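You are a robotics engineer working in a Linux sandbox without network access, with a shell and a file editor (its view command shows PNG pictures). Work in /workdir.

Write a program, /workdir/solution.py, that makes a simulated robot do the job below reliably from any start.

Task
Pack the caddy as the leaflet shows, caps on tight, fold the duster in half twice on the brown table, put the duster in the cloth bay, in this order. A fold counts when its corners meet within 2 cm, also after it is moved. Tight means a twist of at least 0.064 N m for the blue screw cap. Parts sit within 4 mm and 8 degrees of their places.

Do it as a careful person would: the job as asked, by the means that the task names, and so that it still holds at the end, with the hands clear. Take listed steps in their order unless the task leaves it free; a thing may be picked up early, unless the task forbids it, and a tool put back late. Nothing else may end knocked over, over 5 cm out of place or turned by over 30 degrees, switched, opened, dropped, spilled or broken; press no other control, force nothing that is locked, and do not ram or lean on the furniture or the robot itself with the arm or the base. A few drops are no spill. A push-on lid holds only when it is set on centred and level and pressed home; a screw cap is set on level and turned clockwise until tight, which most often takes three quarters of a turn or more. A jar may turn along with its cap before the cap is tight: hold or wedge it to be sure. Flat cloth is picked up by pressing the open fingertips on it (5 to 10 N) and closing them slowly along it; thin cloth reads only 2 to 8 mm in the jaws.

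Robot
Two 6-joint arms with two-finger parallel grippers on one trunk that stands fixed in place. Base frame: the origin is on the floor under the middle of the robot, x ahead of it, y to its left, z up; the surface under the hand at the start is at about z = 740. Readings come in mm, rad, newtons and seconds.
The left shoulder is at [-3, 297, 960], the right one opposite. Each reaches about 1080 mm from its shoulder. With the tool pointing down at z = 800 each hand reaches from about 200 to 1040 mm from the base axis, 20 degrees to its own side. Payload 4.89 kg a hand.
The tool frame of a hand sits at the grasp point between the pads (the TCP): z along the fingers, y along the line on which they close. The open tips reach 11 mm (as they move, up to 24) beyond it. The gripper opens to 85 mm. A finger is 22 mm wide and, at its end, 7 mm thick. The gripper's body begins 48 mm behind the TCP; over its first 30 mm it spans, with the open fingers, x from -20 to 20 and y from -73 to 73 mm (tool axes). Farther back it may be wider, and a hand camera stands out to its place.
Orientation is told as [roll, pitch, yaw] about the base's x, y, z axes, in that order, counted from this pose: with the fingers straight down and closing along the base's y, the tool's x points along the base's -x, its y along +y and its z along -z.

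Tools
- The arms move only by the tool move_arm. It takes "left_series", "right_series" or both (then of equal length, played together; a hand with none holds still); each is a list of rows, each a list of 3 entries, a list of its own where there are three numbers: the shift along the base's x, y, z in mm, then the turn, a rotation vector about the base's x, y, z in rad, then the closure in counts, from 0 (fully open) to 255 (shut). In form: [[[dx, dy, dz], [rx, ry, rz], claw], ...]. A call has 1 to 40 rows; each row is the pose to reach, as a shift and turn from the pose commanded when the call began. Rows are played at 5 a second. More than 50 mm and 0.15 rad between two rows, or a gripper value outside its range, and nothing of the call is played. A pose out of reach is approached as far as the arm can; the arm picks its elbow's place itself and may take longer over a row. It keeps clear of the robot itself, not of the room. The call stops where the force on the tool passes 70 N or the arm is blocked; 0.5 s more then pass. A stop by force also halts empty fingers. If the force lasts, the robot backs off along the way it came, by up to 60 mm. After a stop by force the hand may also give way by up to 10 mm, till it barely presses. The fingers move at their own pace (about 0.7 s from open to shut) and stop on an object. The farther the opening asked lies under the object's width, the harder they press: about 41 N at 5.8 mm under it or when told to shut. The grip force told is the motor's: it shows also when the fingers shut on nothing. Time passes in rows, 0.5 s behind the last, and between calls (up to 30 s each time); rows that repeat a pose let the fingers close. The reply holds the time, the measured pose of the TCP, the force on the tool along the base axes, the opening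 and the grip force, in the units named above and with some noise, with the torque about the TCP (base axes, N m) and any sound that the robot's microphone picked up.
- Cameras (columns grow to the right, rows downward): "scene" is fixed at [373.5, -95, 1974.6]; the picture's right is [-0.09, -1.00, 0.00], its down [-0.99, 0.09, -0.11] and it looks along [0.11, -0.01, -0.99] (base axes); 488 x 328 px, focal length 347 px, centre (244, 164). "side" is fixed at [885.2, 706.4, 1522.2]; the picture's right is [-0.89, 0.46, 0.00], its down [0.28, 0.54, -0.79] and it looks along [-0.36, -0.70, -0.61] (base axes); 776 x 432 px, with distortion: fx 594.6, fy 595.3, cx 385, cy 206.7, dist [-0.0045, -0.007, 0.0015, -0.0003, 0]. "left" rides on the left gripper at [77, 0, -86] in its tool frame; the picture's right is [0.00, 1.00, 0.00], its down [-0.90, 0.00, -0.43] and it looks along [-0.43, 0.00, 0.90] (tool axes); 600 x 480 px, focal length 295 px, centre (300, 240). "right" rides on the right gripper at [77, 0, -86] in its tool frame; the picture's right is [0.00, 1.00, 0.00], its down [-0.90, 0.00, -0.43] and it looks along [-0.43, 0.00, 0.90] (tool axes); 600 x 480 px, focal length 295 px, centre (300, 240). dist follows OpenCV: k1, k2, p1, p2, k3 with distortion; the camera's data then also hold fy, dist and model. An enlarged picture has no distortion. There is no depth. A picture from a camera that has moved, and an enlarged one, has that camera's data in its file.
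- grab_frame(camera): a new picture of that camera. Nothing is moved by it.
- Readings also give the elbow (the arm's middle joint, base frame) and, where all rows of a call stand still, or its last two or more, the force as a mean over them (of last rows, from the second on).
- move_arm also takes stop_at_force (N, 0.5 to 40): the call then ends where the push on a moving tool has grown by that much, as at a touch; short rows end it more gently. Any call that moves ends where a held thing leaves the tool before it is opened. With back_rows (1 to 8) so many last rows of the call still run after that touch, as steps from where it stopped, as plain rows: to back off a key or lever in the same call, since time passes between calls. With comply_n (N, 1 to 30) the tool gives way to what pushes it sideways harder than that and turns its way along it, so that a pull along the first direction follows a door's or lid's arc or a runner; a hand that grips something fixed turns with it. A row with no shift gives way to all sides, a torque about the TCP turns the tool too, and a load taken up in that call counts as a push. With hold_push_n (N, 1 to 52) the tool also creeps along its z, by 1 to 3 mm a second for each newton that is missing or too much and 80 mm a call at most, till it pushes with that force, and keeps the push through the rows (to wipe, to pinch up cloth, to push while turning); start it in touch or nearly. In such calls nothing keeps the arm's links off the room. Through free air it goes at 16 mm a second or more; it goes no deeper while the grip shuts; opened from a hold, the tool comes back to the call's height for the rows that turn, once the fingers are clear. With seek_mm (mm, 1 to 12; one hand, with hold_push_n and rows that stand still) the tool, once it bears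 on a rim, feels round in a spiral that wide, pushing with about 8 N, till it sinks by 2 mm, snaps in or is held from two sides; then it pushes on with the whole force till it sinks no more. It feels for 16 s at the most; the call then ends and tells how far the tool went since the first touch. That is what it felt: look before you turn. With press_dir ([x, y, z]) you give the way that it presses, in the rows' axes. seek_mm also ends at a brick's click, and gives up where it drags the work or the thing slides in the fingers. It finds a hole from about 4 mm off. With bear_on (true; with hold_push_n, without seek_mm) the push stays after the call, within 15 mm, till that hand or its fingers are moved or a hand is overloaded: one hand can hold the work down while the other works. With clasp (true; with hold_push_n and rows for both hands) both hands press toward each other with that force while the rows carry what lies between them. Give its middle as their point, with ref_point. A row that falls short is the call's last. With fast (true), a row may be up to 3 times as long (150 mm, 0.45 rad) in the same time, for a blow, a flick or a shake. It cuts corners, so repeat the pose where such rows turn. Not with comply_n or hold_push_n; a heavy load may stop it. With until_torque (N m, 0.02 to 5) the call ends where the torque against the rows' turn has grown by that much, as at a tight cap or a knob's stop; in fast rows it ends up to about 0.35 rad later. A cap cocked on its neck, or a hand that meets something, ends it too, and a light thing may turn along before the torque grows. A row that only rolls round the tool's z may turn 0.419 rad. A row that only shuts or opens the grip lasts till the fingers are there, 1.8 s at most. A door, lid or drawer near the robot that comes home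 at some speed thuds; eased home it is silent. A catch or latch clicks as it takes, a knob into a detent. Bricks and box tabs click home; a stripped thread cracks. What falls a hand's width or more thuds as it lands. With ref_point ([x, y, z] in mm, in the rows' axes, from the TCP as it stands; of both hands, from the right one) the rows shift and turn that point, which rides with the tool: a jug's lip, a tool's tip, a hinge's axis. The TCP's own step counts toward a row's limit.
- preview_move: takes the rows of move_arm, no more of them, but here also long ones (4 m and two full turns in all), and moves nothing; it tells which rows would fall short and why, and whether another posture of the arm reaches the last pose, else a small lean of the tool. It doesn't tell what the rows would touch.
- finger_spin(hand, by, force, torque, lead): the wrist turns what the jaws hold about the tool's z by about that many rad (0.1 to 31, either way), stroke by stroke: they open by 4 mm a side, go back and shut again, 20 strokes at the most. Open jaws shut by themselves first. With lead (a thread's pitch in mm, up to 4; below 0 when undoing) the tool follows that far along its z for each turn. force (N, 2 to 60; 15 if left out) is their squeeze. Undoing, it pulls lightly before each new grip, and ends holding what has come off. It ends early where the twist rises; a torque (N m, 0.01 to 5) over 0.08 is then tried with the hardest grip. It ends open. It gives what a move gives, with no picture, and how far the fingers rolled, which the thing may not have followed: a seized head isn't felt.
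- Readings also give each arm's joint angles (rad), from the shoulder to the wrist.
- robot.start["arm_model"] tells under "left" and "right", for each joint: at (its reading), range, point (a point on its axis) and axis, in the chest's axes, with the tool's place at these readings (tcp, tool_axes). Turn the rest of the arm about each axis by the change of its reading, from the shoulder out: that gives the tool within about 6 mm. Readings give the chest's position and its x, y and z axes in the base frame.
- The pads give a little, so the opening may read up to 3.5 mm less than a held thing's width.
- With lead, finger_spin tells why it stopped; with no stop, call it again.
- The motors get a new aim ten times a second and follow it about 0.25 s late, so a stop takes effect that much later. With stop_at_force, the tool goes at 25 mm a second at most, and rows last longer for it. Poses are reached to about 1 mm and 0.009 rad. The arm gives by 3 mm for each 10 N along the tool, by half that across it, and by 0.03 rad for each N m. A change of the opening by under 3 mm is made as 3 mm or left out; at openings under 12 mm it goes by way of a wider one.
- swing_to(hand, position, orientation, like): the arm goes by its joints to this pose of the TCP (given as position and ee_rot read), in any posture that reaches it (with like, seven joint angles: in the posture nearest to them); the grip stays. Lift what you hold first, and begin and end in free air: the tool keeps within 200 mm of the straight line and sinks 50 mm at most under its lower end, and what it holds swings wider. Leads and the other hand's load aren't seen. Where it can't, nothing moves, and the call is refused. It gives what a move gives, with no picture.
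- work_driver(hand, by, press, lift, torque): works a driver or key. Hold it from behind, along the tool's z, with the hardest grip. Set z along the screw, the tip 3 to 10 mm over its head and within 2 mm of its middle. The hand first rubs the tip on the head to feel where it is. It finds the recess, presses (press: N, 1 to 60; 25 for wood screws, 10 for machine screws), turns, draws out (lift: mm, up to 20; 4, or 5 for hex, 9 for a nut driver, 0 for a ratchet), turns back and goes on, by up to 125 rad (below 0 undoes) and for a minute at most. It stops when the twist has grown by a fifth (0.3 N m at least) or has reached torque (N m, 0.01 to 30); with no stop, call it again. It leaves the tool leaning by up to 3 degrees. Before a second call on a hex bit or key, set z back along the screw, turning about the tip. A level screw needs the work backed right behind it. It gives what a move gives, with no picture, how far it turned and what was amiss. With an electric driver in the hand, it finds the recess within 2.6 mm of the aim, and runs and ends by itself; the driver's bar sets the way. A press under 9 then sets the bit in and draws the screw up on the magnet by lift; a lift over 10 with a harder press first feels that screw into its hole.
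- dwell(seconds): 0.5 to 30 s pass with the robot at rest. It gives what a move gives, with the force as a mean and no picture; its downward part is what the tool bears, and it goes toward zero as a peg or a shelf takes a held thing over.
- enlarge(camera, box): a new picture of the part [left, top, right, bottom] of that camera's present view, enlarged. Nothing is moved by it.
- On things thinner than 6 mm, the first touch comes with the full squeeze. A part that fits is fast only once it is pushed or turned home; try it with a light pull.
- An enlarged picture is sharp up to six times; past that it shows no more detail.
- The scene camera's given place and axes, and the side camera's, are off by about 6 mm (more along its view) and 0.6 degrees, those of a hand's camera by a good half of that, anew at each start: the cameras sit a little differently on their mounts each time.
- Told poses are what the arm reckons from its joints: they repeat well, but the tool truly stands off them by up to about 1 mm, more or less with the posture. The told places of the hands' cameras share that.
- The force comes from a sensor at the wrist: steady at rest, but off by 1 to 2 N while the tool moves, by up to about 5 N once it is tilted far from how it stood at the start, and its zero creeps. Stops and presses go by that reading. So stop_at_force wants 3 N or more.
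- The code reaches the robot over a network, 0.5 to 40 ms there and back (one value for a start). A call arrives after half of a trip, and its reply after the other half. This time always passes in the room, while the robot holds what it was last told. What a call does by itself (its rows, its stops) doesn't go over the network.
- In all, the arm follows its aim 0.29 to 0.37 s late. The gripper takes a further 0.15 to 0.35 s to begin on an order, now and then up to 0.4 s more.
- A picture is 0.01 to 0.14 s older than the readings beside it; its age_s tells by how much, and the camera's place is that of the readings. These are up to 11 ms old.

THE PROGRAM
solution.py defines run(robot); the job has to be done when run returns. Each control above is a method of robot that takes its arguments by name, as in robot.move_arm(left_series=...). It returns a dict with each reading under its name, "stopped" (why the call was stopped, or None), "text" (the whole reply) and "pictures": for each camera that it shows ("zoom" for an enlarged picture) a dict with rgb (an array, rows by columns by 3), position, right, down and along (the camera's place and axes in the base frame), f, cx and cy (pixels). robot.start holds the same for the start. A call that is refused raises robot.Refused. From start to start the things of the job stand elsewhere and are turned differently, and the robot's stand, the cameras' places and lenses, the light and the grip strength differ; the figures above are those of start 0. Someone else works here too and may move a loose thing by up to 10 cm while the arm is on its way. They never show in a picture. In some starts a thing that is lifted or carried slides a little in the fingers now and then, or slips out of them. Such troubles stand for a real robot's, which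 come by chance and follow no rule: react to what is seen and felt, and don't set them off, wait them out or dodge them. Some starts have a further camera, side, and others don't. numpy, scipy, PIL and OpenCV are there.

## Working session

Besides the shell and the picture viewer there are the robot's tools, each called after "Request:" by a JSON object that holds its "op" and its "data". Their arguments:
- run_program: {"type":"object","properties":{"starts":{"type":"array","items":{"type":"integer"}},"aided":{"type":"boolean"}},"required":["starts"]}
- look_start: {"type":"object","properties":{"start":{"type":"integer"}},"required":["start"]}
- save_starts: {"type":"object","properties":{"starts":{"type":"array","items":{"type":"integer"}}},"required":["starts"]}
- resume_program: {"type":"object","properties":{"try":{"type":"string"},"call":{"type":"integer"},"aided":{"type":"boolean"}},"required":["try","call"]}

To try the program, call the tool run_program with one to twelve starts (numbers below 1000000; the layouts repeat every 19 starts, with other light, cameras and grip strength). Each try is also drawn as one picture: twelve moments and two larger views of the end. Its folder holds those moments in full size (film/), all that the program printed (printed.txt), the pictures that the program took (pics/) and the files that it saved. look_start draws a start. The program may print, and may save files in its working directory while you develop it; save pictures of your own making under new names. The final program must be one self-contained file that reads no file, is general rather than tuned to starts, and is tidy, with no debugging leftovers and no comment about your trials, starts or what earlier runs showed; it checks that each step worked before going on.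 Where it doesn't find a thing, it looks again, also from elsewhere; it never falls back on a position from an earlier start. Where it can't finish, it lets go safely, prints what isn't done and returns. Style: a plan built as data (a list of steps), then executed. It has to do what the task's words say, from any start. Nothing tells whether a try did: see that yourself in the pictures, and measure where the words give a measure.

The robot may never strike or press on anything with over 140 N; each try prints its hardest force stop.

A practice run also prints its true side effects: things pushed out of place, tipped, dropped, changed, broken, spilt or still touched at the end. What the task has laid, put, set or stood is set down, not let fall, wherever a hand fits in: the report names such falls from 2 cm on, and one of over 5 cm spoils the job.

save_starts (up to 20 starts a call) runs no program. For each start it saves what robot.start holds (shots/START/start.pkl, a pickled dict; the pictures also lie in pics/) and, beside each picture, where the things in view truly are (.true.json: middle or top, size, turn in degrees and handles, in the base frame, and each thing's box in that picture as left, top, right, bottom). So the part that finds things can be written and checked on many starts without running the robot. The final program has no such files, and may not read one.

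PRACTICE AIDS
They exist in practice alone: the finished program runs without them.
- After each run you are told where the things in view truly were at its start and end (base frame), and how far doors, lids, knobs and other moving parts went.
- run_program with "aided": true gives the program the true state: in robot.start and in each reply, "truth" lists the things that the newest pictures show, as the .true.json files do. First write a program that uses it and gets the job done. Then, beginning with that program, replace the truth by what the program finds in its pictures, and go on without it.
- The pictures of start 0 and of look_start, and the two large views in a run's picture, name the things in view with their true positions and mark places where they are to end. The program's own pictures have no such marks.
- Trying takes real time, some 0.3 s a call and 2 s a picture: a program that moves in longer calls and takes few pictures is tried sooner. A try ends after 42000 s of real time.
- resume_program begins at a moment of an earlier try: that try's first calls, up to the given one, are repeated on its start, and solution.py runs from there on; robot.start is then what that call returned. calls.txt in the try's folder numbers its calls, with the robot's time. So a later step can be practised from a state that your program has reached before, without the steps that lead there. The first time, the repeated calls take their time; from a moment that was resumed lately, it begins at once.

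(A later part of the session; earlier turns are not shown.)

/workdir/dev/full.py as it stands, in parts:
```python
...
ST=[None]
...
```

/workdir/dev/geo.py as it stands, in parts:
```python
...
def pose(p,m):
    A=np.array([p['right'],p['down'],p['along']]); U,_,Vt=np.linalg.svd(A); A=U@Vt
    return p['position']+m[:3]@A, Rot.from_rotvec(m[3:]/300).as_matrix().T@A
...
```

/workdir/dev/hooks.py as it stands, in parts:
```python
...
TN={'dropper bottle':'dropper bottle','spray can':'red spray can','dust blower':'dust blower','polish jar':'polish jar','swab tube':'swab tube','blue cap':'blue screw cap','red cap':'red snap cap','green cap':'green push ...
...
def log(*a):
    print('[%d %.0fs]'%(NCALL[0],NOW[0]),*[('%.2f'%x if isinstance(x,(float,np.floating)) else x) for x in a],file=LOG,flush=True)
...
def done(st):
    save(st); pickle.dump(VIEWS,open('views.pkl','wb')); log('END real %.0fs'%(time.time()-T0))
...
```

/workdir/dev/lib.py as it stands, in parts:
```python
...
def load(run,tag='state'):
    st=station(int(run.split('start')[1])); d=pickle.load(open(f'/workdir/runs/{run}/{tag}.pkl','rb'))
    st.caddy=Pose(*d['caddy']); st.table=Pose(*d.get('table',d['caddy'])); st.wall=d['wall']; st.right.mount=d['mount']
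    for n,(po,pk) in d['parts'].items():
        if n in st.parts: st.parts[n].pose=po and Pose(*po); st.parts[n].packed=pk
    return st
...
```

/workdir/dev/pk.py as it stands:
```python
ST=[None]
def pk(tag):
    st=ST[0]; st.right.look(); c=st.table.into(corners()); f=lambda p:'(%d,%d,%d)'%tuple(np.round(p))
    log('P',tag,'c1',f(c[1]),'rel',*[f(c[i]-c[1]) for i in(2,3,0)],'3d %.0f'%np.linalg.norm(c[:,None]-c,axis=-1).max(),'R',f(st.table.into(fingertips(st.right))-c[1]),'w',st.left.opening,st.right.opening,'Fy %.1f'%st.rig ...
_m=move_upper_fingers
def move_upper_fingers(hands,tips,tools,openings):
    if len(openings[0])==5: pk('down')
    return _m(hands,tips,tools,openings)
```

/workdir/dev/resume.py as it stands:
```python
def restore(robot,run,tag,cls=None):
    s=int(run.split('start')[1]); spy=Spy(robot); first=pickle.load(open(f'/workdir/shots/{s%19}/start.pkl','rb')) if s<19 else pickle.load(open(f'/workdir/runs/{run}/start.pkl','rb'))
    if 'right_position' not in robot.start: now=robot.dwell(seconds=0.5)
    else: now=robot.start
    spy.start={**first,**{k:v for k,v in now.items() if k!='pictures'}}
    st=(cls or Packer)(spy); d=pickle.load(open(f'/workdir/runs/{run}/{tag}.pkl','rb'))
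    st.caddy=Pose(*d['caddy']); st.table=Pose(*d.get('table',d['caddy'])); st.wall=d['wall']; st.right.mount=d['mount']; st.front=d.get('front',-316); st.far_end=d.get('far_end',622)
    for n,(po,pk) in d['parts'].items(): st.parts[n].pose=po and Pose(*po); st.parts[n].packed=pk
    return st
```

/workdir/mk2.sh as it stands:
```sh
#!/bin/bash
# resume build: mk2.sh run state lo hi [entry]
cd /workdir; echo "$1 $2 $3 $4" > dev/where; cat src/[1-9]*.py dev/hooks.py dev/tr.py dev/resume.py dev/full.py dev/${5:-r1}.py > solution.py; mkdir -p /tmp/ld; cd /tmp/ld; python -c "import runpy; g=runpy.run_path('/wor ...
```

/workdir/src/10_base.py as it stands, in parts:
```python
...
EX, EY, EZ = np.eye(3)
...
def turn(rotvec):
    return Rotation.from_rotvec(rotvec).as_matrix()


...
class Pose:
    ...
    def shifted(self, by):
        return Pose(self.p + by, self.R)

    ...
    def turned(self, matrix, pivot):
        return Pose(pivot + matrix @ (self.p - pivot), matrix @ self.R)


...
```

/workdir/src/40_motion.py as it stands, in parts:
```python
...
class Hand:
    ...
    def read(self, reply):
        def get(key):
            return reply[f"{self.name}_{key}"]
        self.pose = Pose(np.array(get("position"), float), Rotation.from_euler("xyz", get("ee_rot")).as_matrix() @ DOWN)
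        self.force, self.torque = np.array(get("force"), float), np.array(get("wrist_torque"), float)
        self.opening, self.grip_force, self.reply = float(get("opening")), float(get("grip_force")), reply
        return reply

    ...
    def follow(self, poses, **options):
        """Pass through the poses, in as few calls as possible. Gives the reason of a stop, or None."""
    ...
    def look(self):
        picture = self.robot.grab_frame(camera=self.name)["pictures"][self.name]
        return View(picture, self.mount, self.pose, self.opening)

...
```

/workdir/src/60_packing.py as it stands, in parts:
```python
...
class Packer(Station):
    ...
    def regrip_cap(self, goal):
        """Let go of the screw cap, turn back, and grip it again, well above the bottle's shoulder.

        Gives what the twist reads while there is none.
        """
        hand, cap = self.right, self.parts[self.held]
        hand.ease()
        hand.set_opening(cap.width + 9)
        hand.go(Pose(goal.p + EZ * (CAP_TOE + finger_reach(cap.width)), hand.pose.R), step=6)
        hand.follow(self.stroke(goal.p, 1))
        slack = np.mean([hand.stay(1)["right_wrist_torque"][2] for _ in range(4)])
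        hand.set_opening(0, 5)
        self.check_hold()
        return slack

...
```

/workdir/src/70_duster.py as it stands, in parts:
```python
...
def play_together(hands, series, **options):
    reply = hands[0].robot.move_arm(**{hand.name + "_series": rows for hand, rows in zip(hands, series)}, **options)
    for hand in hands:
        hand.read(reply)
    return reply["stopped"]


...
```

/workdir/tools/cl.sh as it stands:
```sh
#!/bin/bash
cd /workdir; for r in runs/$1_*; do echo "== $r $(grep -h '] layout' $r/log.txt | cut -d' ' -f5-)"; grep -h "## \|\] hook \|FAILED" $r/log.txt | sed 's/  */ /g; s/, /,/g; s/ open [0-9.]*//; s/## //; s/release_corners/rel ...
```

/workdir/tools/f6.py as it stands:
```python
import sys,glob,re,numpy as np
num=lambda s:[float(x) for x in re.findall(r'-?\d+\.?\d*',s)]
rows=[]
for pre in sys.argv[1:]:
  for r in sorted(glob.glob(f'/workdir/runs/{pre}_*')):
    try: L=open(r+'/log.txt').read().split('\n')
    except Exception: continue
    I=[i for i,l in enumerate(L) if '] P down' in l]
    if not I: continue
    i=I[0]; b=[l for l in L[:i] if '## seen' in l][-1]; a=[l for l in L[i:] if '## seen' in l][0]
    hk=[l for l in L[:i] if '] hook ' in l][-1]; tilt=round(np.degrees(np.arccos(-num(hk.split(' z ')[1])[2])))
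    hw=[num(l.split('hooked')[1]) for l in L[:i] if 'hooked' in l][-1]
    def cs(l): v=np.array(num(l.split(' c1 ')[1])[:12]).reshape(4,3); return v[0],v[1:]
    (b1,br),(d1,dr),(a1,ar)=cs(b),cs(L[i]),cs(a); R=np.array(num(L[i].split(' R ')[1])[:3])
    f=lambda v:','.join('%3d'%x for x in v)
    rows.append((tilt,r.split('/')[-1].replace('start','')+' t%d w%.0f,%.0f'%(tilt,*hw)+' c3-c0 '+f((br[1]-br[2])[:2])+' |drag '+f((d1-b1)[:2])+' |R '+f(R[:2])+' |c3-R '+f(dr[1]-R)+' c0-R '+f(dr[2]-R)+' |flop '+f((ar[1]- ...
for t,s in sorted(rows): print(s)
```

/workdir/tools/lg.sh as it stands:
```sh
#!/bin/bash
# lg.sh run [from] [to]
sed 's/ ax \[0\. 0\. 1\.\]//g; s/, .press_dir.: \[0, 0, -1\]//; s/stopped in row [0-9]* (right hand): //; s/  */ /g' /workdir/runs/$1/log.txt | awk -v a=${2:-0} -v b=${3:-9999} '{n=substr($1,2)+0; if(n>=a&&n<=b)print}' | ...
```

Request:
{"op": "run_program", "data": {"starts": [101,100,102,107,109,105], "aided": true}}

```text
start 101: the program ran to its end; ended at 928 s after 402 calls; force stops 0; side effects: none; picture: runs/064_start101/film.png
truly, at the start (base frame, mm): dropper bottle middle [539.0, -272.0, 785.0], turned 81.0 degrees; red spray can middle [611.0, -269.0, 793.0], turned -98.0 degrees; dust blower middle [607.0, -384.0, 796.0], turned -81.0 degrees; polish jar middle [597.0, -489.0, 764.0], turned -102.0 degrees; swab tube middle [613.0, -566.0, 778.0], turned 48.0 degrees; soft dusting brush middle [501.0, -515.0, 759.0], turned -2.0 degrees; stiff flux brush middle [537.0, -516.0, 759.0], turned -2.0 degrees; blue screw cap middle [497.0, -115.0, 750.0], turned 8.0 degrees; red snap cap middle [472.0, -322.0, 755.0], turned 77.0 degrees; green push cap middle [516.0, -398.0, 748.0], turned -74.0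 degrees; duster middle [704.0, -21.0, 741.0], its own corners [[520.0, 128.0, 742.0], [556.0, -194.0, 741.0], [877.0, -164.0, 741.0], [841.0, 157.0, 741.0]], 100% lying open; brown table top [794.0, -220.0, 740.0], turned -90.0 degrees; cloth bay top [759.0, -333.0, 746.0], turned -90.0 degrees; brush rest middle [520.0, -501.0, 749.0], turned -92.0 degrees; label middle [702.0, 325.0, 815.0], turned -90.0 degrees; wire reel middle [554.0, 345.0, 750.0], turned -90.0 degrees
truly, at the end (base frame, mm): dropper bottle middle [692.0, -479.0, 791.0], turned 11.0 degrees; red spray can middle [691.0, -551.0, 799.0], turned -98.0 degrees; dust blower middle [759.0, -478.0, 802.0], turned -82.0 degrees; polish jar middle [759.0, -550.0, 770.0], turned -101.0 degrees; swab tube middle [827.0, -550.0, 784.0], turned 48.0 degrees; soft dusting brush middle [830.0, -458.0, 816.0], turned -145.0 degrees; stiff flux brush middle [829.0, -502.0, 816.0], turned -7.0 degrees; blue screw cap middle [692.0, -479.0, 831.0], turned -59.0 degrees; red snap cap middle [691.0, -551.0, 844.0], turned 78.0 degrees; green push cap middle [827.0, -550.0, 820.0], turned -75.0 degrees; duster middle [764.0, -330.0, 751.0], its own corners [[844.0, -409.0, 756.0], [829.0, -409.0, 747.0], [831.0, -412.0, 749.0], [842.0, -409.0, 748.0]], 27% lying open; brown table top [794.0, -220.0, 740.0], turned -90.0 degrees; cloth bay top [759.0, -333.0, 746.0], turned -90.0 degrees; cleaning kit leaflet middle [999.0, -337.0, 873.0], turned -95.0 degrees; teal caddy middle [759.0, -410.0, 766.0], turned -90.0 degrees; mailer right front ear middle [517.0, 539.0, 741.0], turned to -0.0 degrees (shut 90.0, open 0.0)
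truly, parts that move: mailer right front ear turns from 90 (shut) to 0 (open) degrees: -0 at the start, -0 to -0 on the way, -0 at the end; mailer front wall turns from 90 (shut) to 0 (open) degrees: 0 at the start, 0 to 0 on the way, 0 at the end; mailer right outer wall turns from 90 (shut) to 0 (open) degrees: -0 at the start, -0 to -0 on the way, -0 at the end

start 100: the program ran to its end; ended at 947 s after 400 calls; force stops 0; side effects: none; picture: runs/064_start100/film.png
truly, at the start (base frame, mm): dropper bottle middle [490.0, -253.0, 785.0], turned -91.0 degrees; red spray can middle [410.0, -316.0, 793.0], turned -112.0 degrees; dust blower middle [463.0, -393.0, 796.0], turned -94.0 degrees; polish jar middle [505.0, -501.0, 764.0], turned -76.0 degrees; swab tube middle [474.0, -586.0, 778.0], turned 179.0 degrees; soft dusting brush middle [390.0, -510.0, 759.0], turned -2.0 degrees; stiff flux brush middle [426.0, -512.0, 759.0], turned -2.0 degrees; blue screw cap middle [426.0, -248.0, 750.0], turned 37.0 degrees; red snap cap middle [378.0, -186.0, 755.0], turned -165.0 degrees; green push cap middle [385.0, -390.0, 748.0], turned -117.0 degrees; duster middle [568.0, 45.0, 741.0], its own corners [[392.0, 204.0, 742.0], [411.0, -119.0, 741.0], [733.0, -107.0, 741.0], [715.0, 215.0, 741.0]], 100% lying open; brown table top [694.0, -220.0, 740.0], turned -90.0 degrees; cloth bay top [659.0, -333.0, 746.0], turned -90.0 degrees; brush rest middle [410.0, -496.0, 749.0], turned -92.0 degrees; label middle [602.0, 325.0, 815.0], turned -90.0 degrees; teal caddy middle [659.0, -410.0, 766.0], turned -90.0 degrees
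truly, at the end (base frame, mm): dropper bottle middle [592.0, -479.0, 791.0], turned -162.0 degrees; red spray can middle [591.0, -551.0, 799.0], turned -112.0 degrees; dust blower middle [660.0, -479.0, 802.0], turned -94.0 degrees; polish jar middle [660.0, -550.0, 770.0], turned -76.0 degrees; swab tube middle [727.0, -550.0, 784.0], turned 178.0 degrees; soft dusting brush middle [729.0, -459.0, 816.0], turned -55.0 degrees; stiff flux brush middle [730.0, -503.0, 816.0], turned -8.0 degrees; blue screw cap middle [592.0, -479.0, 831.0], turned -31.0 degrees; red snap cap middle [591.0, -551.0, 844.0], turned -165.0 degrees; green push cap middle [727.0, -550.0, 820.0], turned -118.0 degrees; duster middle [668.0, -332.0, 751.0], its own corners [[743.0, -410.0, 748.0], [741.0, -403.0, 747.0], [741.0, -406.0, 748.0], [730.0, -409.0, 753.0]], 26% lying open; brown table top [694.0, -220.0, 740.0], turned -90.0 degrees; cloth bay top [659.0, -333.0, 746.0], turned -90.0 degrees; cleaning kit leaflet middle [917.0, -297.0, 873.0], turned -91.0 degrees; teal caddy middle [659.0, -410.0, 766.0], turned -90.0 degrees; mailer right front ear middle [417.0, 539.0, 741.0], turned to -0.0 degrees (shut 90.0, open 0.0)
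truly, parts that move: mailer right outer wall turns from 90 (shut) to 0 (open) degrees: -0 at the start, -0 to -0 on the way, -0 at the end; mailer front wall turns from 90 (shut) to 0 (open) degrees: 0 at the start, 0 to 0 on the way, 0 at the end; mailer right front ear turns from 90 (shut) to 0 (open) degrees: -0 at the start, -0 to -0 on the way, -0 at the end; mailer right wall top turns from 90 (shut) to 0 (open) degrees: 0 at the start, 0 to 0 on the way, 0 at the end

start 102: the program ran to its end; ended at 840 s after 368 calls; force stops 0; side effects: none; picture: runs/064_start102/film.png
truly, at the start (base frame, mm): dropper bottle middle [461.0, -158.0, 785.0], turned -103.0 degrees; red spray can middle [311.0, -94.0, 793.0], turned 116.0 degrees; dust blower middle [427.0, -336.0, 796.0], turned -159.0 degrees; polish jar middle [452.0, -419.0, 764.0], turned -75.0 degrees; swab tube middle [486.0, -579.0, 778.0], turned 178.0 degrees; soft dusting brush middle [340.0, -473.0, 759.0], turned -8.0 degrees; stiff flux brush middle [376.0, -478.0, 759.0], turned -8.0 degrees; blue screw cap middle [468.0, -216.0, 750.0], turned -124.0 degrees; red snap cap middle [345.0, -271.0, 755.0], turned 174.0 degrees; green push cap middle [336.0, -332.0, 748.0], turned 151.0 degrees; duster middle [533.0, 80.0, 741.0], its own corners [[368.0, 249.0, 742.0], [367.0, -75.0, 741.0], [690.0, -82.0, 741.0], [691.0, 241.0, 741.0]], 100% lying open; brown table top [644.0, -170.0, 740.0], turned -90.0 degrees; cloth bay top [609.0, -283.0, 746.0], turned -90.0 degrees; brush rest middle [361.0, -461.0, 749.0], turned -98.0 degrees; teal caddy middle [609.0, -360.0, 766.0], turned -90.0 degrees
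truly, at the end (base frame, mm): dropper bottle middle [540.0, -427.0, 791.0], turned -143.0 degrees; red spray can middle [541.0, -500.0, 799.0], turned 116.0 degrees; dust blower middle [609.0, -428.0, 802.0], turned -161.0 degrees; polish jar middle [609.0, -500.0, 770.0], turned -75.0 degrees; swab tube middle [676.0, -499.0, 784.0], turned 180.0 degrees; soft dusting brush middle [680.0, -408.0, 816.0], turned -85.0 degrees; stiff flux brush middle [679.0, -452.0, 816.0], turned -5.0 degrees; blue screw cap middle [540.0, -427.0, 831.0], turned -163.0 degrees; red snap cap middle [541.0, -500.0, 844.0], turned 172.0 degrees; green push cap middle [676.0, -499.0, 820.0], turned 152.0 degrees; duster middle [617.0, -276.0, 751.0], its own corners [[691.0, -361.0, 749.0], [681.0, -357.0, 747.0], [683.0, -359.0, 749.0], [693.0, -357.0, 747.0]], 26% lying open; brown table top [644.0, -170.0, 740.0], turned -90.0 degrees; cloth bay top [609.0, -283.0, 746.0], turned -90.0 degrees; cleaning kit leaflet middle [829.0, -310.0, 873.0], turned -89.0 degrees; teal caddy middle [609.0, -360.0, 766.0], turned -90.0 degrees; label middle [552.0, 375.0, 815.0], turned -90.0 degrees
truly, parts that move: mailer right inner wall turns from 90 (shut) to 0 (open) degrees: 0 at the start, 0 to 0 on the way, 0 at the end; mailer right wall top turns from 90 (shut) to 0 (open) degrees: 0 at the start, 0 to 0 on the way, 0 at the end

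start 107: the program ran to its end; ended at 870 s after 377 calls; force stops 0; side effects: none; picture: runs/064_start107/film.png
truly, at the start (base frame, mm): dropper bottle middle [580.0, -298.0, 785.0], turned -116.0 degrees; red spray can middle [547.0, -406.0, 793.0], turned -128.0 degrees; dust blower middle [590.0, -515.0, 796.0], turned -100.0 degrees; polish jar middle [600.0, -629.0, 764.0], turned 131.0 degrees; swab tube middle [560.0, -739.0, 778.0], turned 141.0 degrees; soft dusting brush middle [481.0, -615.0, 759.0], turned 6.0 degrees; stiff flux brush middle [517.0, -612.0, 759.0], turned 6.0 degrees; blue screw cap middle [519.0, -305.0, 750.0], turned -83.0 degrees; red snap cap middle [492.0, -727.0, 755.0], turned -5.0 degrees; green push cap middle [498.0, -472.0, 748.0], turned -100.0 degrees; duster middle [683.0, -79.0, 741.0], its own corners [[513.0, 85.0, 742.0], [521.0, -238.0, 741.0], [844.0, -237.0, 741.0], [837.0, 86.0, 741.0]], 100% lying open; brown table top [794.0, -320.0, 740.0], turned -90.0 degrees; cloth bay top [759.0, -433.0, 746.0], turned -90.0 degrees; label middle [702.0, 225.0, 815.0], turned -90.0 degrees; wire reel middle [554.0, 245.0, 750.0], turned -90.0 degrees; label feeder middle [745.0, 225.0, 777.0], turned -90.0 degrees
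truly, at the end (base frame, mm): dropper bottle middle [692.0, -578.0, 791.0], turned -138.0 degrees; red spray can middle [692.0, -650.0, 799.0], turned -127.0 degrees; dust blower middle [759.0, -579.0, 802.0], turned -100.0 degrees; polish jar middle [759.0, -650.0, 770.0], turned 120.0 degrees; swab tube middle [828.0, -651.0, 784.0], turned 140.0 degrees; soft dusting brush middle [829.0, -559.0, 816.0], turned -117.0 degrees; stiff flux brush middle [829.0, -603.0, 816.0], turned 10.0 degrees; blue screw cap middle [692.0, -578.0, 831.0], turned -104.0 degrees; red snap cap middle [692.0, -650.0, 844.0], turned -4.0 degrees; green push cap middle [828.0, -651.0, 820.0], turned -104.0 degrees; duster middle [769.0, -433.0, 751.0], its own corners [[831.0, -517.0, 748.0], [842.0, -510.0, 747.0], [841.0, -513.0, 749.0], [828.0, -506.0, 751.0]], 26% lying open; brown table top [794.0, -320.0, 740.0], turned -90.0 degrees; cloth bay top [759.0, -433.0, 746.0], turned -90.0 degrees; cleaning kit leaflet middle [982.0, -462.0, 873.0], turned -88.0 degrees; teal caddy middle [759.0, -510.0, 766.0], turned -90.0 degrees; mailer front wall middle [516.0, 560.0, 741.0], turned to 0.0 degrees (shut 90.0, open 0.0)
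truly, parts that move: mailer right front ear turns from 90 (shut) to 0 (open) degrees: -0 at the start, -0 to -0 on the way, -0 at the end; mailer right outer wall turns from 90 (shut) to 0 (open) degrees: -0 at the start, -0 to -0 on the way, -0 at the end; mailer right wall top turns from 90 (shut) to 0 (open) degrees: 0 at the start, 0 to 0 on the way, 0 at the end; mailer front wall turns from 90 (shut) to 0 (open) degrees: 0 at the start, 0 to 0 on the way, 0 at the end; mailer left front ear turns from 90 (shut) to 0 (open) degrees: -0 at the start, -0 to -0 on the way, -0 at the end; mailer right inner wall turns from 90 (shut) to 0 (open) degrees: 0 at the start, 0 to 0 on the way, 0 at the end

start 109: the program ran to its end; ended at 1056 s after 510 calls; force stops 0; side effects: none; picture: runs/064_start109/film.png
truly, at the start (base frame, mm): dropper bottle middle [550.0, -209.0, 785.0], turned -4.0 degrees; red spray can middle [476.0, -188.0, 793.0], turned 39.0 degrees; dust blower middle [545.0, -346.0, 796.0], turned -104.0 degrees; polish jar middle [540.0, -460.0, 764.0], turned -78.0 degrees; swab tube middle [531.0, -547.0, 778.0], turned 34.0 degrees; soft dusting brush middle [442.0, -460.0, 759.0], turned -1.0 degrees; stiff flux brush middle [478.0, -461.0, 759.0], turned -1.0 degrees; blue screw cap middle [432.0, -92.0, 750.0], turned 159.0 degrees; red snap cap middle [461.0, -320.0, 755.0], turned -169.0 degrees; green push cap middle [538.0, -273.0, 748.0], turned 119.0 degrees; duster middle [642.0, 82.0, 741.0], its own corners [[473.0, 247.0, 742.0], [479.0, -76.0, 741.0], [802.0, -76.0, 741.0], [796.0, 247.0, 741.0]], 100% lying open; brown table top [744.0, -170.0, 740.0], turned -90.0 degrees; cloth bay top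 [709.0, -283.0, 746.0], turned -90.0 degrees; brush rest middle [461.0, -446.0, 749.0], turned -91.0 degrees; teal caddy middle [709.0, -360.0, 766.0], turned -90.0 degrees
truly, at the end (base frame, mm): dropper bottle middle [642.0, -429.0, 791.0], turned 27.0 degrees; red spray can middle [641.0, -500.0, 799.0], turned 39.0 degrees; dust blower middle [709.0, -428.0, 802.0], turned -104.0 degrees; polish jar middle [710.0, -500.0, 770.0], turned -78.0 degrees; swab tube middle [777.0, -499.0, 784.0], turned 31.0 degrees; soft dusting brush middle [780.0, -409.0, 816.0], turned -86.0 degrees; stiff flux brush middle [779.0, -452.0, 816.0], turned -19.0 degrees; blue screw cap middle [642.0, -429.0, 831.0], turned -166.0 degrees; red snap cap middle [641.0, -500.0, 844.0], turned -175.0 degrees; green push cap middle [777.0, -499.0, 820.0], turned 115.0 degrees; duster middle [714.0, -279.0, 751.0], its own corners [[788.0, -361.0, 750.0], [779.0, -359.0, 747.0], [781.0, -361.0, 749.0], [789.0, -360.0, 748.0]], 27% lying open; brown table top [744.0, -170.0, 740.0], turned -90.0 degrees; cloth bay top [709.0, -283.0, 746.0], turned -90.0 degrees; cleaning kit leaflet middle [948.0, -380.0, 873.0], turned -90.0 degrees; teal caddy middle [709.0, -360.0, 766.0], turned -90.0 degrees; mailer right front ear middle [467.0, 589.0, 741.0], turned to -0.0 degrees (shut 90.0, open 0.0)
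truly, parts that move: mailer right front ear turns from 90 (shut) to 0 (open) degrees: -0 at the start, -0 to -0 on the way, -0 at the end; mailer right inner wall turns from 90 (shut) to 0 (open) degrees: 0 at the start, 0 to 0 on the way, 0 at the end

start 105: the program ran to its end; ended at 838 s after 362 calls; force stops 0; side effects: none; picture: runs/064_start105/film.png
truly, at the start (base frame, mm): dropper bottle middle [426.0, -310.0, 785.0], turned -79.0 degrees; red spray can middle [434.0, -378.0, 793.0], turned -79.0 degrees; dust blower middle [431.0, -478.0, 796.0], turned -79.0 degrees; polish jar middle [352.0, -247.0, 764.0], turned 94.0 degrees; swab tube middle [491.0, -689.0, 778.0], turned -55.0 degrees; soft dusting brush middle [352.0, -608.0, 759.0], turned -13.0 degrees; stiff flux brush middle [387.0, -616.0, 759.0], turned -13.0 degrees; blue screw cap middle [494.0, -236.0, 750.0], turned 42.0 degrees; red snap cap middle [349.0, -320.0, 755.0], turned -10.0 degrees; green push cap middle [335.0, -394.0, 748.0], turned -100.0 degrees; duster middle [554.0, -30.0, 741.0], its own corners [[378.0, 128.0, 742.0], [397.0, -195.0, 741.0], [720.0, -182.0, 741.0], [701.0, 141.0, 741.0]], 100% lying open; brown table top [644.0, -270.0, 740.0], turned -90.0 degrees; cloth bay top [609.0, -383.0, 746.0], turned -90.0 degrees; brush rest middle [373.0, -597.0, 749.0], turned -103.0 degrees; teal caddy middle [609.0, -460.0, 766.0], turned -90.0 degrees; label middle [552.0, 275.0, 815.0], turned -90.0 degrees
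truly, at the end (base frame, mm): dropper bottle middle [540.0, -529.0, 791.0], turned -125.0 degrees; red spray can middle [541.0, -600.0, 799.0], turned -77.0 degrees; dust blower middle [609.0, -528.0, 802.0], turned -79.0 degrees; polish jar middle [608.0, -600.0, 770.0], turned 93.0 degrees; swab tube middle [676.0, -600.0, 784.0], turned -56.0 degrees; soft dusting brush middle [679.0, -509.0, 816.0], turned -85.0 degrees; stiff flux brush middle [679.0, -552.0, 816.0], turned -15.0 degrees; blue screw cap middle [540.0, -529.0, 831.0], turned -3.0 degrees; red snap cap middle [541.0, -600.0, 844.0], turned -6.0 degrees; green push cap middle [676.0, -600.0, 820.0], turned -101.0 degrees; duster middle [615.0, -377.0, 750.0], its own corners [[693.0, -456.0, 750.0], [680.0, -451.0, 747.0], [691.0, -453.0, 747.0], [695.0, -459.0, 747.0]], 27% lying open; brown table top [644.0, -270.0, 740.0], turned -90.0 degrees; cloth bay top [609.0, -383.0, 746.0], turned -90.0 degrees; cleaning kit leaflet middle [841.0, -428.0, 873.0], turned -88.0 degrees; teal caddy middle [609.0, -460.0, 766.0], turned -90.0 degrees; mailer right outer wall middle [456.0, 480.0, 741.0], turned to -0.0 degrees (shut 90.0, open 0.0)
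truly, parts that move: mailer right outer wall turns from 90 (shut) to 0 (open) degrees: -0 at the start, -0 to -0 on the way, -0 at the end; mailer right wall top turns from 90 (shut) to 0 (open) degrees: 0 at the start, 0 to 0 on the way, 0 at the end; mailer right inner wall turns from 90 (shut) to 0 (open) degrees: 0 at the start, 0 to 0 on the way, 0 at the end; mailer right front ear turns from 90 (shut) to 0 (open) degrees: -0 at the start, -0 to -0 on the way, -0 at the end
```

```bash
cd /workdir; python tools/f6.py 064; for s in 101 100 107 105; do echo == $s; grep -h "\] J \|## seen 1[0-9][0-9]x1" runs/064_start$s/log.txt | sed 's/tool xy,depth c1 c2 c3 c0//; s/^\[[0-9]* [0-9]*s\] //' | tail -8 | cut -c1-150; done; grep -n "=====\|stop_over\|find_again\|FAILED\|GONE" runs/064_start109/log.txt | cut -c1-140
```

```text
064_102 t30 w4,2 c3-c0   7,  3 |drag  -8,  1 |R -10, 34 |c3-R  -7,-22, 19 c0-R   3,-21, 20 |flop  28, -7  19,-12 |end   2, -3  11,  5  12,  1
064_105 t30 w4,2 c3-c0   7, -1 |drag -13, -2 |R -10, 32 |c3-R  -9,-26, 21 c0-R   5,-19, 17 |flop  30,-12  17,-12 |end   6, -4  11, -6  12,  1
064_100 t40 w3,2 c3-c0   8,  1 |drag -12,  1 |R -12, 33 |c3-R  -6,-24, 19 c0-R   6,-21, 18 |flop  12,-10  13, -9 |end   2, -3  -6, -1   7,  3
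064_101 t50 w9,2 c3-c0   8,  0 |drag  -2,  1 |R -18, 35 |c3-R  -4,-25, 19 c0-R   9,-22, 17 |flop  25, -9  21,-11 |end   2, -4   3,  1  12,  2
064_107 t50 w3,3 c3-c0   6,  5 |drag  -8,  3 |R -20, 33 |c3-R  -1,-20, 17 c0-R   9,-21, 20 |flop   9, -7  10, -7 |end  -3, -3 -12,  6  -1,  5
064_109 t50 w8,2 c3-c0   9,  1 |drag  -1,  1 |R -13, 35 |c3-R  -6,-23, 18 c0-R   8,-21, 18 |flop  19,-10  18,-10 |end   3, -2   0,  2  13,  4
== 101
## seen 160x168 3d 12 c1 [-15, 342, 1] rel [[2, -4, 3], [3, 1, 8], [12, 2, 0]] top 767 open 0.26 w 85.10
## seen 166x163 3d 18 c1 [-331, 382, -3] rel [[-4, -1, 1], [1, -14, 0], [0, -18, -1]] top 767 open 0.27 w 85.10
## seen 167x163 3d 18 c1 [-333, 384, -4] rel [[-5, -2, 1], [0, -14, 0], [-2, -18, -1]] top 767 open 0.27 w 85.10
J under right w 49.00  (3,-24,10) (8,-23,15) (3,-23,23) (4,-23,24) | table z [8, 12, 17, 18]
J shut right w 4.60  (2,-3,13) (6,-2,19) (0,0,26) (-12,0,38) | table z [13, 17, 23, 31]
J midtow right w 4.20  (3,-1,13) (6,-1,18) (2,0,25) (-9,1,36) | table z [80, 85, 92, 103]
J towed right w 4.20  (3,-1,13) (6,-1,18) (2,0,25) (-8,1,36) | table z [34, 39, 46, 57]
## seen 160x165 3d 17 c1 [70, -1, 7] rel [[2, -3, 2], [13, 0, 1], [15, 0, 9]] top 772 open 0.27 w 85.10
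== 100
## seen 161x167 3d 15 c1 [-24, 341, 1] rel [[2, -3, 3], [-6, -1, 8], [7, 3, 1]] top 764 open 0.26 w 84.80
## seen 161x167 3d 15 c1 [-24, 341, 1] rel [[2, -3, 3], [-6, -1, 8], [7, 3, 1]] top 764 open 0.26 w 84.80
## seen 166x162 3d 17 c1 [-332, 375, -2] rel [[-3, -1, 2], [-2, 7, 7], [2, -9, 2]] top 763 open 0.26 w 84.80
J under right w 64.00  (-2,-30,21) (1,-29,25) (1,-25,23) (-1,-31,25) | table z [18, 22, 23, 21]
J shut right w 6.80  (-2,-3,22) (1,-2,25) (2,-1,22) (0,-3,27) | table z [20, 23, 21, 23]
J midtow right w 4.80  (-4,-1,21) (1,1,23) (1,1,21) (1,-1,20) | table z [88, 90, 88, 87]
J towed right w 5.20  (-4,-1,21) (1,0,23) (1,1,21) (1,-2,20) | table z [42, 44, 42, 41]
## seen 158x165 3d 14 c1 [82, 6, 7] rel [[0, -3, 1], [-11, -6, 6], [2, -7, 1]] top 770 open 0.26 w 84.80
== 107
## seen 154x166 3d 16 c1 [-20, 401, 2] rel [[-3, -3, 2], [-12, 6, 9], [-1, 5, 3]] top 779 open 0.26 w 85.20
## seen 165x156 3d 20 c1 [-331, 434, -1] rel [[-4, 3, 3], [6, 16, 6], [2, -3, 3]] top 775 open 0.26 w 85.20
## seen 165x157 3d 19 c1 [-334, 435, -2] rel [[-3, 3, 2], [6, 16, 6], [1, -2, 2]] top 775 open 0.25 w 85.20
J under right w 49.20  (2,-23,24) (5,-21,24) (-1,-19,13) (4,-23,25) | table z [17, 19, 14, 18]
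J shut right w 5.20  (1,-2,25) (4,0,25) (0,1,14) (3,0,34) | table z [20, 21, 15, 27]
J midtow right w 4.40  (-1,-1,26) (4,0,25) (1,1,14) (5,1,34) | table z [93, 92, 81, 101]
J towed right w 4.40  (0,-1,27) (4,0,25) (1,0,14) (5,0,34) | table z [48, 46, 35, 55]
## seen 155x165 3d 15 c1 [83, 0, 8] rel [[-1, -3, 2], [-14, 4, 4], [-11, -7, 1]] top 777 open 0.26 w 84.80
== 105
## seen 163x172 3d 13 c1 [-27, 393, 1] rel [[6, -4, 1], [11, -6, 1], [12, 1, 2]] top 764 open 0.27 w 84.80
## seen 162x172 3d 13 c1 [-27, 393, 1] rel [[6, -4, 1], [11, -6, 1], [12, 1, 2]] top 764 open 0.27 w 84.80
## seen 173x164 3d 14 c1 [-328, 431, -2] rel [[-4, -6, 2], [-6, -12, 2], [1, -12, 5]] top 764 open 0.27 w 84.80
J under right w 84.80  (-4,-39,15) (-2,-38,25) (1,-38,33) (-4,-38,35) | table z [16, 25, 32, 34]
J shut right w 5.20  (-4,-2,14) (0,-1,26) (4,-2,34) (0,-1,38) | table z [16, 26, 33, 37]
J midtow right w 4.00  (-5,-1,15) (-1,-1,26) (2,-1,34) (0,1,37) | table z [82, 93, 101, 104]
J towed right w 4.00  (-5,-1,15) (-1,0,26) (2,0,34) (0,0,37) | table z [35, 46, 54, 57]
## seen 160x171 3d 17 c1 [72, 9, 7] rel [[11, -2, 0], [15, -8, 0], [13, -5, 3]] top 770 open 0.27 w 85.20
2:[0 0s] ===== find the things
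15:[24 65s] ===== make room for the hand
16:[24 65s] ===== stand the swab tube in its pocket
26:[38 104s] ===== stand the polish jar in its pocket
36:[52 128s] ===== stand the dust blower in its pocket
46:[66 155s] ===== stand the spray can in its pocket
56:[80 183s] ===== stand the dropper bottle in its pocket
66:[94 210s] ===== press the green cap on the swab tube
80:[111 240s] ===== press the red cap on the spray can
98:[134 284s] ===== screw the blue cap on the dropper bottle
227:[351 641s] ===== stand the black brush in the right socket
234:[365 670s] stop_over black brush -> True true [717.0, -275.0, 754.0] t90 
244:[380 704s] ===== stand the blue brush in the left socket
251:[393 730s] stop_over blue brush -> True true [718.0, -276.0, 755.0] t89 
263:[409 762s] ===== find the duster and the table's end
266:[412 771s] ===== fold the duster in half
278:[438 863s] ===== turn the duster lengthwise
285:[450 902s] ===== fold the duster in half again
301:[480 983s] ===== turn the duster's corners to the table's edge
307:[489 1004s] ===== lay the duster in the cloth bay
317:[508 1050s] ===== see that the duster lies within the bay
```

```bash
cd /workdir; W=175 tools/lg.sh 064_start109 134 351 | grep -v "hold_push_n': 1}" | sed "s/move_arm //; s/'hold_push_n'/P/; s/'until_torque': [0-9.]*/UT/" | cut -c1-150 | awk 'NR<45 || NR>95'
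```

```text
[134 284s] confirm red cap -> True true [641.0, -500.0, 844.0] t0 
[134 284s] ===== screw the blue cap on the dropper bottle
[137 289s] refine blue cap score 0.92 err [0.66 0.42 0.65] t0
[137 289s] hollowness -0.03
[139 292s] {'stop_at_force': 5} -> [432.7 -92.2 767. ] F [-0.8 0.3 0.3] Tz -0.02 w 45.00
[141 295s] held blue cap w 24.80 tool P([432.2 -91.2 767. ] ax [-0. 0. -1.]) hold P([-0.61 0. 26.85] ax [ 0. 0. -1.]) err [ 0.73 -0.23 -0.35] t0
[143 301s] held blue cap w 24.80 tool P([ 640.4 -427.9 877. ] ax [-0. -0. -1.]) hold P([-0.6 0.88 27.74] ax [ 0. -0. -1.]) err [ 0.11 0.84 -0.24] t0
[143 301s] hold blue cap P([ 641.13 -427.19 849.26] ax [-0. 0. 1.]) err [ 0.11 0.84 -0.24] t0
[143 301s] caddy [ 709.19 -358.81 740.15]
[145 306s] {'stop_at_force': 4} -> TOUCH lies on the row's line, as far along as the tool got [ 640.1 -426.8 852.2] F [-0.3 -0.5 1.5] Tz -0.01 w 24.50
[145 306s] lowered: above 3.31
[146 307s] {P: 9.270000000000001} -> [ 640.5 -427. 852. ] F [-1.3 -0.8 9.5] Tz -0.01 w 24.50
[147 312s] {P: 9.585, UT} -> [ 641.1 -426.2 850.1] F [-1.9 -2.8 8.8] Tz 0.02 w 23.90
[158 333s] {P: 9.72} -> [ 640.8 -426.9 850.8] F [-2.8 -0.7 11. ] Tz -0.01 w 23.90
[159 338s] {P: 9.855, UT} -> [ 641.5 -426.7 849.6] F [-2.5 0. 9.1] Tz -0.01 w 23.90
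[160 342s] {P: 9.855, UT} -> [ 641.8 -426.3 849. ] F [-2.3 -0.2 8.6] Tz 0.01 w 23.90
[171 363s] {P: 9.855} -> [ 641.8 -426.4 850.4] F [-1.2 0.2 6.9] Tz -0.01 w 23.60
[172 371s] {P: 9.945, UT} -> [ 640.5 -426.7 849. ] F [-0.8 0. 8.5] Tz 0.00 w 23.60
[173 376s] {P: 9.945, UT} -> the torque grew by the amount asked; the commanded pose is now the measured on [ 641.3 -426. 848.2] F [-0
[183 396s] {P: 9.675} -> [ 641.1 -426. 851.5] F [-0.4 1.2 8.4] Tz 0.04 w 24.50
[184 397s] {P: 9.675} -> [ 641.4 -426.5 851.1] F [ 0.4 0.2 10.3] Tz 0.06 w 24.50
[185 399s] {P: 9.675} -> [ 640.6 -426.7 851. ] F [ 0.5 -0.4 10.3] Tz 0.06 w 24.50
[186 401s] {P: 9.675} -> [ 641. -426.6 850.9] F [-0.9 0.2 8.6] Tz 0.03 w 23.90
[187 403s] {P: 9.675} -> [ 640.8 -426.5 850.7] F [-0.9 0.1 10.6] Tz 0.04 w 23.90
[188 404s] {P: 9.675} -> [ 640.5 -426.6 850.6] F [-0.1 -0.6 8.9] Tz 0.02 w 23.90
[189 406s] {P: 9.675} -> [ 640.7 -426.6 850.5] F [-0.1 -0.5 10.5] Tz 0.06 w 23.90
[190 408s] {P: 9.675} -> [ 641.3 -426. 850.5] F [ 0.1 0.1 10.3] Tz 0.03 w 23.90
[191 409s] {P: 9.675} -> [ 641.8 -426.2 850.5] F [0.7 0.1 7.5] Tz 0.02 w 23.90
[191 409s] tighten -> False 
[192 411s] {P: 10.035} -> [ 641.5 -426.3 850.5] F [ 0.8 0.5 10. ] Tz 0.00 w 23.90
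[193 412s] {P: 9.765, UT} -> the torque grew by the amount asked; the commanded pose is now the measured one [ 641.3 -426.5 850.6] F [
[202 424s] {P: 9.675} -> [ 641.2 -426.2 852. ] F [-1.6 -1. 9.2] Tz -0.01 w 24.80
[203 425s] {P: 9.675} -> [ 641.5 -425.9 851.5] F [-2.3 0.2 9.6] Tz 0.04 w 24.80
[204 427s] {P: 9.675} -> [ 641.8 -426.1 850.5] F [-0.9 1.1 8.4] Tz -0.01 w 24.80
[205 429s] {P: 9.675} -> [ 641.9 -426.1 849.3] F [-0.4 0.4 8.8] Tz -0.05 w 24.50
[206 430s] {P: 9.675} -> [ 642.1 -426.4 848.9] F [-0.3 0. 7.6] Tz 0.05 w 23.90
[207 432s] {P: 9.675} -> [ 641.9 -426.3 848.8] F [ 0.5 -0.7 10.2] Tz 0.05 w 23.90
[208 434s] {P: 9.675} -> [ 641.8 -426.6 848.8] F [ 0. -0.1 10.6] Tz 0.04 w 23.60
[209 436s] {P: 9.675} -> [ 641.4 -426.9 848.6] F [ 0.4 -0.8 8.9] Tz 0.03 w 23.60
[210 437s] {P: 9.675} -> [ 641.7 -426.9 848.6] F [-0.5 -0.3 8.7] Tz 0.05 w 23.60
[210 437s] tighten -> False 
[211 438s] {P: 9.855} -> [ 641.6 -426.8 848.6] F [-0.3 -0.8 10.5] Tz 0.00 w 23.60
[212 439s] {P: 9.855, UT} -> the torque grew by the amount asked; the commanded pose is now the measured one [ 641.8 -427.1 848.7] F [
[221 451s] {P: 9.9} -> [ 640.9 -426.2 852. ] F [-2.2 0.1 9.3] Tz 0.00 w 24.80
[301 567s] {P: 9.72} -> [ 641.3 -426.5 850.5] F [-0.8 0.9 9.6] Tz 0.05 w 23.60
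[302 568s] {P: 9.72} -> [ 641.6 -426.7 850.5] F [-0.3 1.5 9.8] Tz 0.11 w 23.90
[303 570s] {P: 9.72} -> [ 641.3 -426.6 850.5] F [-0.2 1.3 9.2] Tz 0.11 w 23.90
[304 572s] {P: 9.72} -> [ 641.7 -426.6 850.5] F [-0.1 1.9 9.4] Tz 0.05 w 23.90
[305 573s] {P: 9.72} -> [ 641.9 -426.9 850.5] F [-0.7 1.3 11.1] Tz 0.07 w 23.90
[305 573s] tighten -> False 
[306 574s] {P: 9.765} -> [ 641.8 -427.1 850.6] F [-0.5 1.4 9.4] Tz 0.00 w 23.90
[307 575s] {P: 9.99, UT} -> the torque grew by the amount asked; the commanded pose is now the measured one [ 641.4 -427.1 850.7] F [-
[316 587s] {P: 9.81} -> [ 640.8 -426.4 851.4] F [-2.2 -1. 9.3] Tz -0.01 w 24.80
[317 589s] {P: 9.81} -> [ 640.9 -426.6 850.4] F [-2.2 -0.1 9.2] Tz 0.01 w 24.50
[318 590s] {P: 9.81} -> [ 641.4 -426.7 849.8] F [-2.2 0.1 9.2] Tz 0.06 w 23.90
[319 592s] {P: 9.81} -> [ 641.4 -426.2 849.7] F [-1.2 -0.4 9.3] Tz 0.05 w 23.90
[320 594s] {P: 9.81} -> [ 641.6 -426.3 849.7] F [-1.4 0.1 9.2] Tz 0.06 w 23.60
[321 596s] {P: 9.81} -> [ 641.9 -426.6 849.7] F [-1.6 1.2 9.5] Tz 0.06 w 23.60
[322 597s] {P: 9.81} -> [ 641.6 -426.6 849.7] F [-0.1 1.6 8.5] Tz 0.07 w 23.60
[323 599s] {P: 9.81} -> [ 641.4 -426.8 849.6] F [-0.3 1.6 9.2] Tz 0.05 w 23.60
[324 600s] {P: 9.81} -> [ 641.7 -426.7 849.6] F [0.5 0. 9.3] Tz 0.08 w 23.60
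[324 600s] tighten -> False 
[325 602s] {P: 9.675} -> [ 641.7 -426.7 849.6] F [0.4 0. 9.2] Tz 0.02 w 23.60
[326 603s] {P: 9.675, UT} -> the torque grew by the amount asked; the commanded pose is now the measured one [ 641.4 -426.7 849.7] F [
[335 614s] {P: 9.9} -> [ 641.4 -427.2 851.1] F [-2.2 -1.5 8.7] Tz 0.00 w 24.80
[336 616s] {P: 9.9} -> [ 641.5 -426.5 850.3] F [-3.1 -0.9 8.3] Tz 0.00 w 24.50
[337 618s] {P: 9.9} -> [ 641.4 -427.1 849.2] F [-2.1 0.2 8.8] Tz 0.04 w 23.90
[338 619s] {P: 9.9} -> [ 641.6 -426.8 849. ] F [-1.7 0. 9.3] Tz 0.01 w 23.90
[339 621s] {P: 9.9} -> [ 641.8 -426.4 848.9] F [-2.9 1.3 9.1] Tz 0.06 w 23.60
[340 623s] {P: 9.9} -> [ 641.8 -426.7 848.8] F [-1.7 1.4 9. ] Tz 0.10 w 23.90
[341 624s] {P: 9.9} -> [ 641.5 -426.5 848.8] F [0.2 0.7 8.6] Tz 0.10 w 23.90
[342 626s] {P: 9.9} -> [ 641.7 -427.2 848.7] F [-0.6 0.2 9.4] Tz 0.12 w 23.90
[343 628s] {P: 9.9} -> [ 641.8 -426.9 848.6] F [-1.5 -0.6 8.6] Tz 0.05 w 23.90
[343 628s] tighten -> True 
[349 639s] {'stop_at_force': 3.5} -> TOUCH lies on the row's line, as far along as the tool got [ 640.7 -426. 865.4] F [-1.3 -0.3 1.4] Tz 0.01 w 0.00
[351 641s] confirm blue cap -> True true [642.0, -429.0, 831.0] t0 
[351 641s] ===== stand the black brush in the right socket
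```

```bash
cd /workdir; cat > tools/cap.py <<'E'
import sys,glob,re,numpy as np
rows=[]
for pre in sys.argv[1:]:
  for r in sorted(glob.glob(f'/workdir/runs/{pre}_*')):
    try: L=open(r+'/log.txt').read().split('\n')
    except Exception: continue
    I=[i for i,l in enumerate(L) if '] tighten ->' in l]
    if not I: continue
    out=[]
    for i in I:
        j=i-1; T=[]
        while "hold_push_n" in L[j] and "'hold_push_n': 1," not in L[j] and 'until' not in L[j]: T.append(float(L[j].split(' Tz ')[1].split()[0])); P=float(L[j].split("'hold_push_n': ")[1].split(',')[0].split('}')[0]); j-=1
        out.append(T[::-1])
    rows.append((P,r.split('/')[-1],len(I),' '.join('%d'%round(100*t) for t in out[-1])))
for r in sorted(rows): print('%.1f'%r[0],*r[1:],sep=' | ')
E
python tools/cap.py 05 06
```

```text
(no output)
```

```bash
cd /workdir; sed -i 's#runs/{pre}_\*#runs/{pre}*_*#' tools/cap.py; python tools/cap.py 05 06
```

```text
9.2 | 057_start29 | 4 | -1 1 4 5 6 4 6 10 10
9.4 | 064_start105 | 1 | -2 2 5 5 7 7 10 10 8
9.7 | 062_start58 | 3 | -4 0 6 7 8 7 9 7 8
9.7 | 062_start48 | 4 | -4 4 5 6 8 4 11 7 6
9.8 | 059_start48 | 2 | -2 2 8 11 2 16
9.8 | 059_start58 | 3 | 1 1 12 10 11
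9.9 | 064_start109 | 9 | 0 0 4 1 6 10 10 12 5
10.2 | 057_start39 | 1 | -1 4 12 12
10.3 | 059_start62 | 2 | -2 -5 0 7 9 10
11.0 | 062_start54 | 1 | 0 6 9 5 8 3 9 12 11
11.2 | 057_start31 | 2 | -5 4 7 5 2 0 7 6 11
11.2 | 059_start54 | 4 | 0 5 5 4 8 9 6 10 8
11.3 | 057_start55 | 1 | 1 2 9 14 13
11.4 | 059_start45 | 1 | 1 3 2 5 2 4 10 10 16
11.5 | 057_start21 | 3 | -1 6 -1 6 9 8 6 7 8
11.5 | 052_start31 | 1 | 0 5 10 3 3 13 17
11.7 | 062_start45 | 1 | 3 3 1 5 4 10 13 16
13.0 | 062_start40 | 4 | -2 0 2 5 6 7 7 5 7
13.2 | 059_start40 | 2 | -2 1 6 6 4 11 10 6
13.3 | 059_start60 | 4 | -3 7 6 -1 14 9 5
13.5 | 057_start43 | 2 | -1 -1 0 9 7 10 6 7 12
14.0 | 064_start101 | 2 | -2 5 5 7 9 7 7 10 8
14.5 | 064_start100 | 2 | -1 7 7 9 8 9 8 11 8
14.8 | 062_start41 | 1 | 0 16 20
15.1 | 062_start67 | 1 | -1 10 11 -2 10 5 13 13 6
15.1 | 064_start107 | 1 | 2 13 12 16
15.2 | 057_start41 | 1 | 1 6 13 12 11
15.8 | 059_start59 | 1 | 0 9 1 9 2 4 13 15
16.0 | 053_start22 | 1 | -1 3 9 2 14 11 8 10 13
16.0 | 056_start22 | 1 | 0 11 8 18
16.0 | 057_start22 | 1 | 1 10 10 15
16.0 | 057_start26 | 1 | 3 8 7 15 17
16.0 | 057_start27 | 1 | -1 2 9 6 7 10 13
16.0 | 057_start35 | 1 | 2 9 10 13 14
16.0 | 057_start44 | 1 | -3 7 12 9
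16.0 | 059_start46 | 1 | -1 6 5 12 8 8
16.0 | 059_start57 | 2 | 0 12 10 9
16.0 | 059_start64 | 2 | -2 5 11 9 14
16.0 | 059_start79 | 1 | 0 10 1 16 14 17
16.0 | 062_start57 | 2 | -2 1 10 10 13
16.0 | 062_start59 | 1 | 1 9 16 21
16.0 | 062_start64 | 1 | 1 7 7 7 12 12 15
16.0 | 062_start73 | 1 | -4 3 11 10
16.0 | 062_start79 | 1 | 2 3 10 24
16.0 | 064_start102 | 1 | -2 7 7 6 8 8 7 5 7
```

```bash
cd /workdir; cat > dev/c1.py <<'E'
def ang():
    return TRUE[TN['blue cap']].get('turn',TRUE[TN['blue cap']].get('turned')),TRUE[TN['dropper bottle']].get('turn',TRUE[TN['dropper bottle']].get('turned'))
def meas(st,n=12):
    h=st.right; T=[];F=[]
    for _ in range(n):
        r=h.read(st.robot.r.dwell(seconds=0.5)); T.append(r['right_wrist_torque']); F.append(r['right_force'])
    h.look(); return np.mean(T,0),np.std(T,0)[2],np.mean(F,0)
def run(robot):
    st=ST[0]=restore(robot,'064_start109','state_134',Folder); h=st.right
    try:
        h.claw=255; st.held='blue cap'; st.held_opening=24.5; goal=Pose(np.array([641.,-427.,821.])); h.look(); log(TRUE[TN['blue cap']])
        for push,side in ((10,0),(14,0),(10,1.5),(10,3),(6,3)):
            slack=st.regrip_cap(goal); T,s,F=meas(st); log('R push',push,'side',side,'slack',slack,'gripped T',T*100,'sd',s,'F',F,'grip',h.grip_force,ang())
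            h.push(push,4)
            if side:
                h.follow([h.pose.shifted(np.array([0,side,0.]))]*3,hold_push_n=push)
            for k in range(5):
                h.follow([h.pose.turned(turn(-EZ*0.03*i),h.pose.p) for i in range(1,7)],hold_push_n=push)
                T,s,F=meas(st,8); log('R   T',T*100,'F',F,'hand %.0f'%math.degrees(math.atan2(h.pose.R[1,0],h.pose.R[0,0])),'cap,bottle',ang(),'p',h.pose.p,'w',h.opening)
    except Exception as e: log('CRASH',traceback.format_exc()); print('CRASH',repr(e)[:200])
    finally: done(st)
E
python - <<'E'
import pickle
d=pickle.load(open('/workdir/runs/064_start109/start.pkl','rb')); print([t for t in d['truth'] if 'screw' in t['name']])
E
./mk2.sh 064_start109 state_134 9 10 c1
```

```text
[{'name': 'blue screw cap', 'centre': [432.0, -92.0, 750.0], 'size': [25.0, 24.0, 21.0], 'yaw': 159.0, 'tilt': 0, 'foot_top_z': [740.0, 761.0]}]
loads ['screw the blue cap on the dropper bottle']
```

```bash
cd /workdir; sed -i "s/\.get('turn',TRUE\[TN\['blue cap'\]\]\.get('turned'))/['yaw']/; s/\.get('turn',TRUE\[TN\['dropper bottle'\]\]\.get('turned'))/['yaw']/" dev/c1.py; head -2 dev/c1.py; ./mk2.sh 064_start109 state_134 9 10 c1
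```

```text
def ang():
    return TRUE[TN['blue cap']]['yaw'],TRUE[TN['dropper bottle']]['yaw']
loads ['screw the blue cap on the dropper bottle']
```

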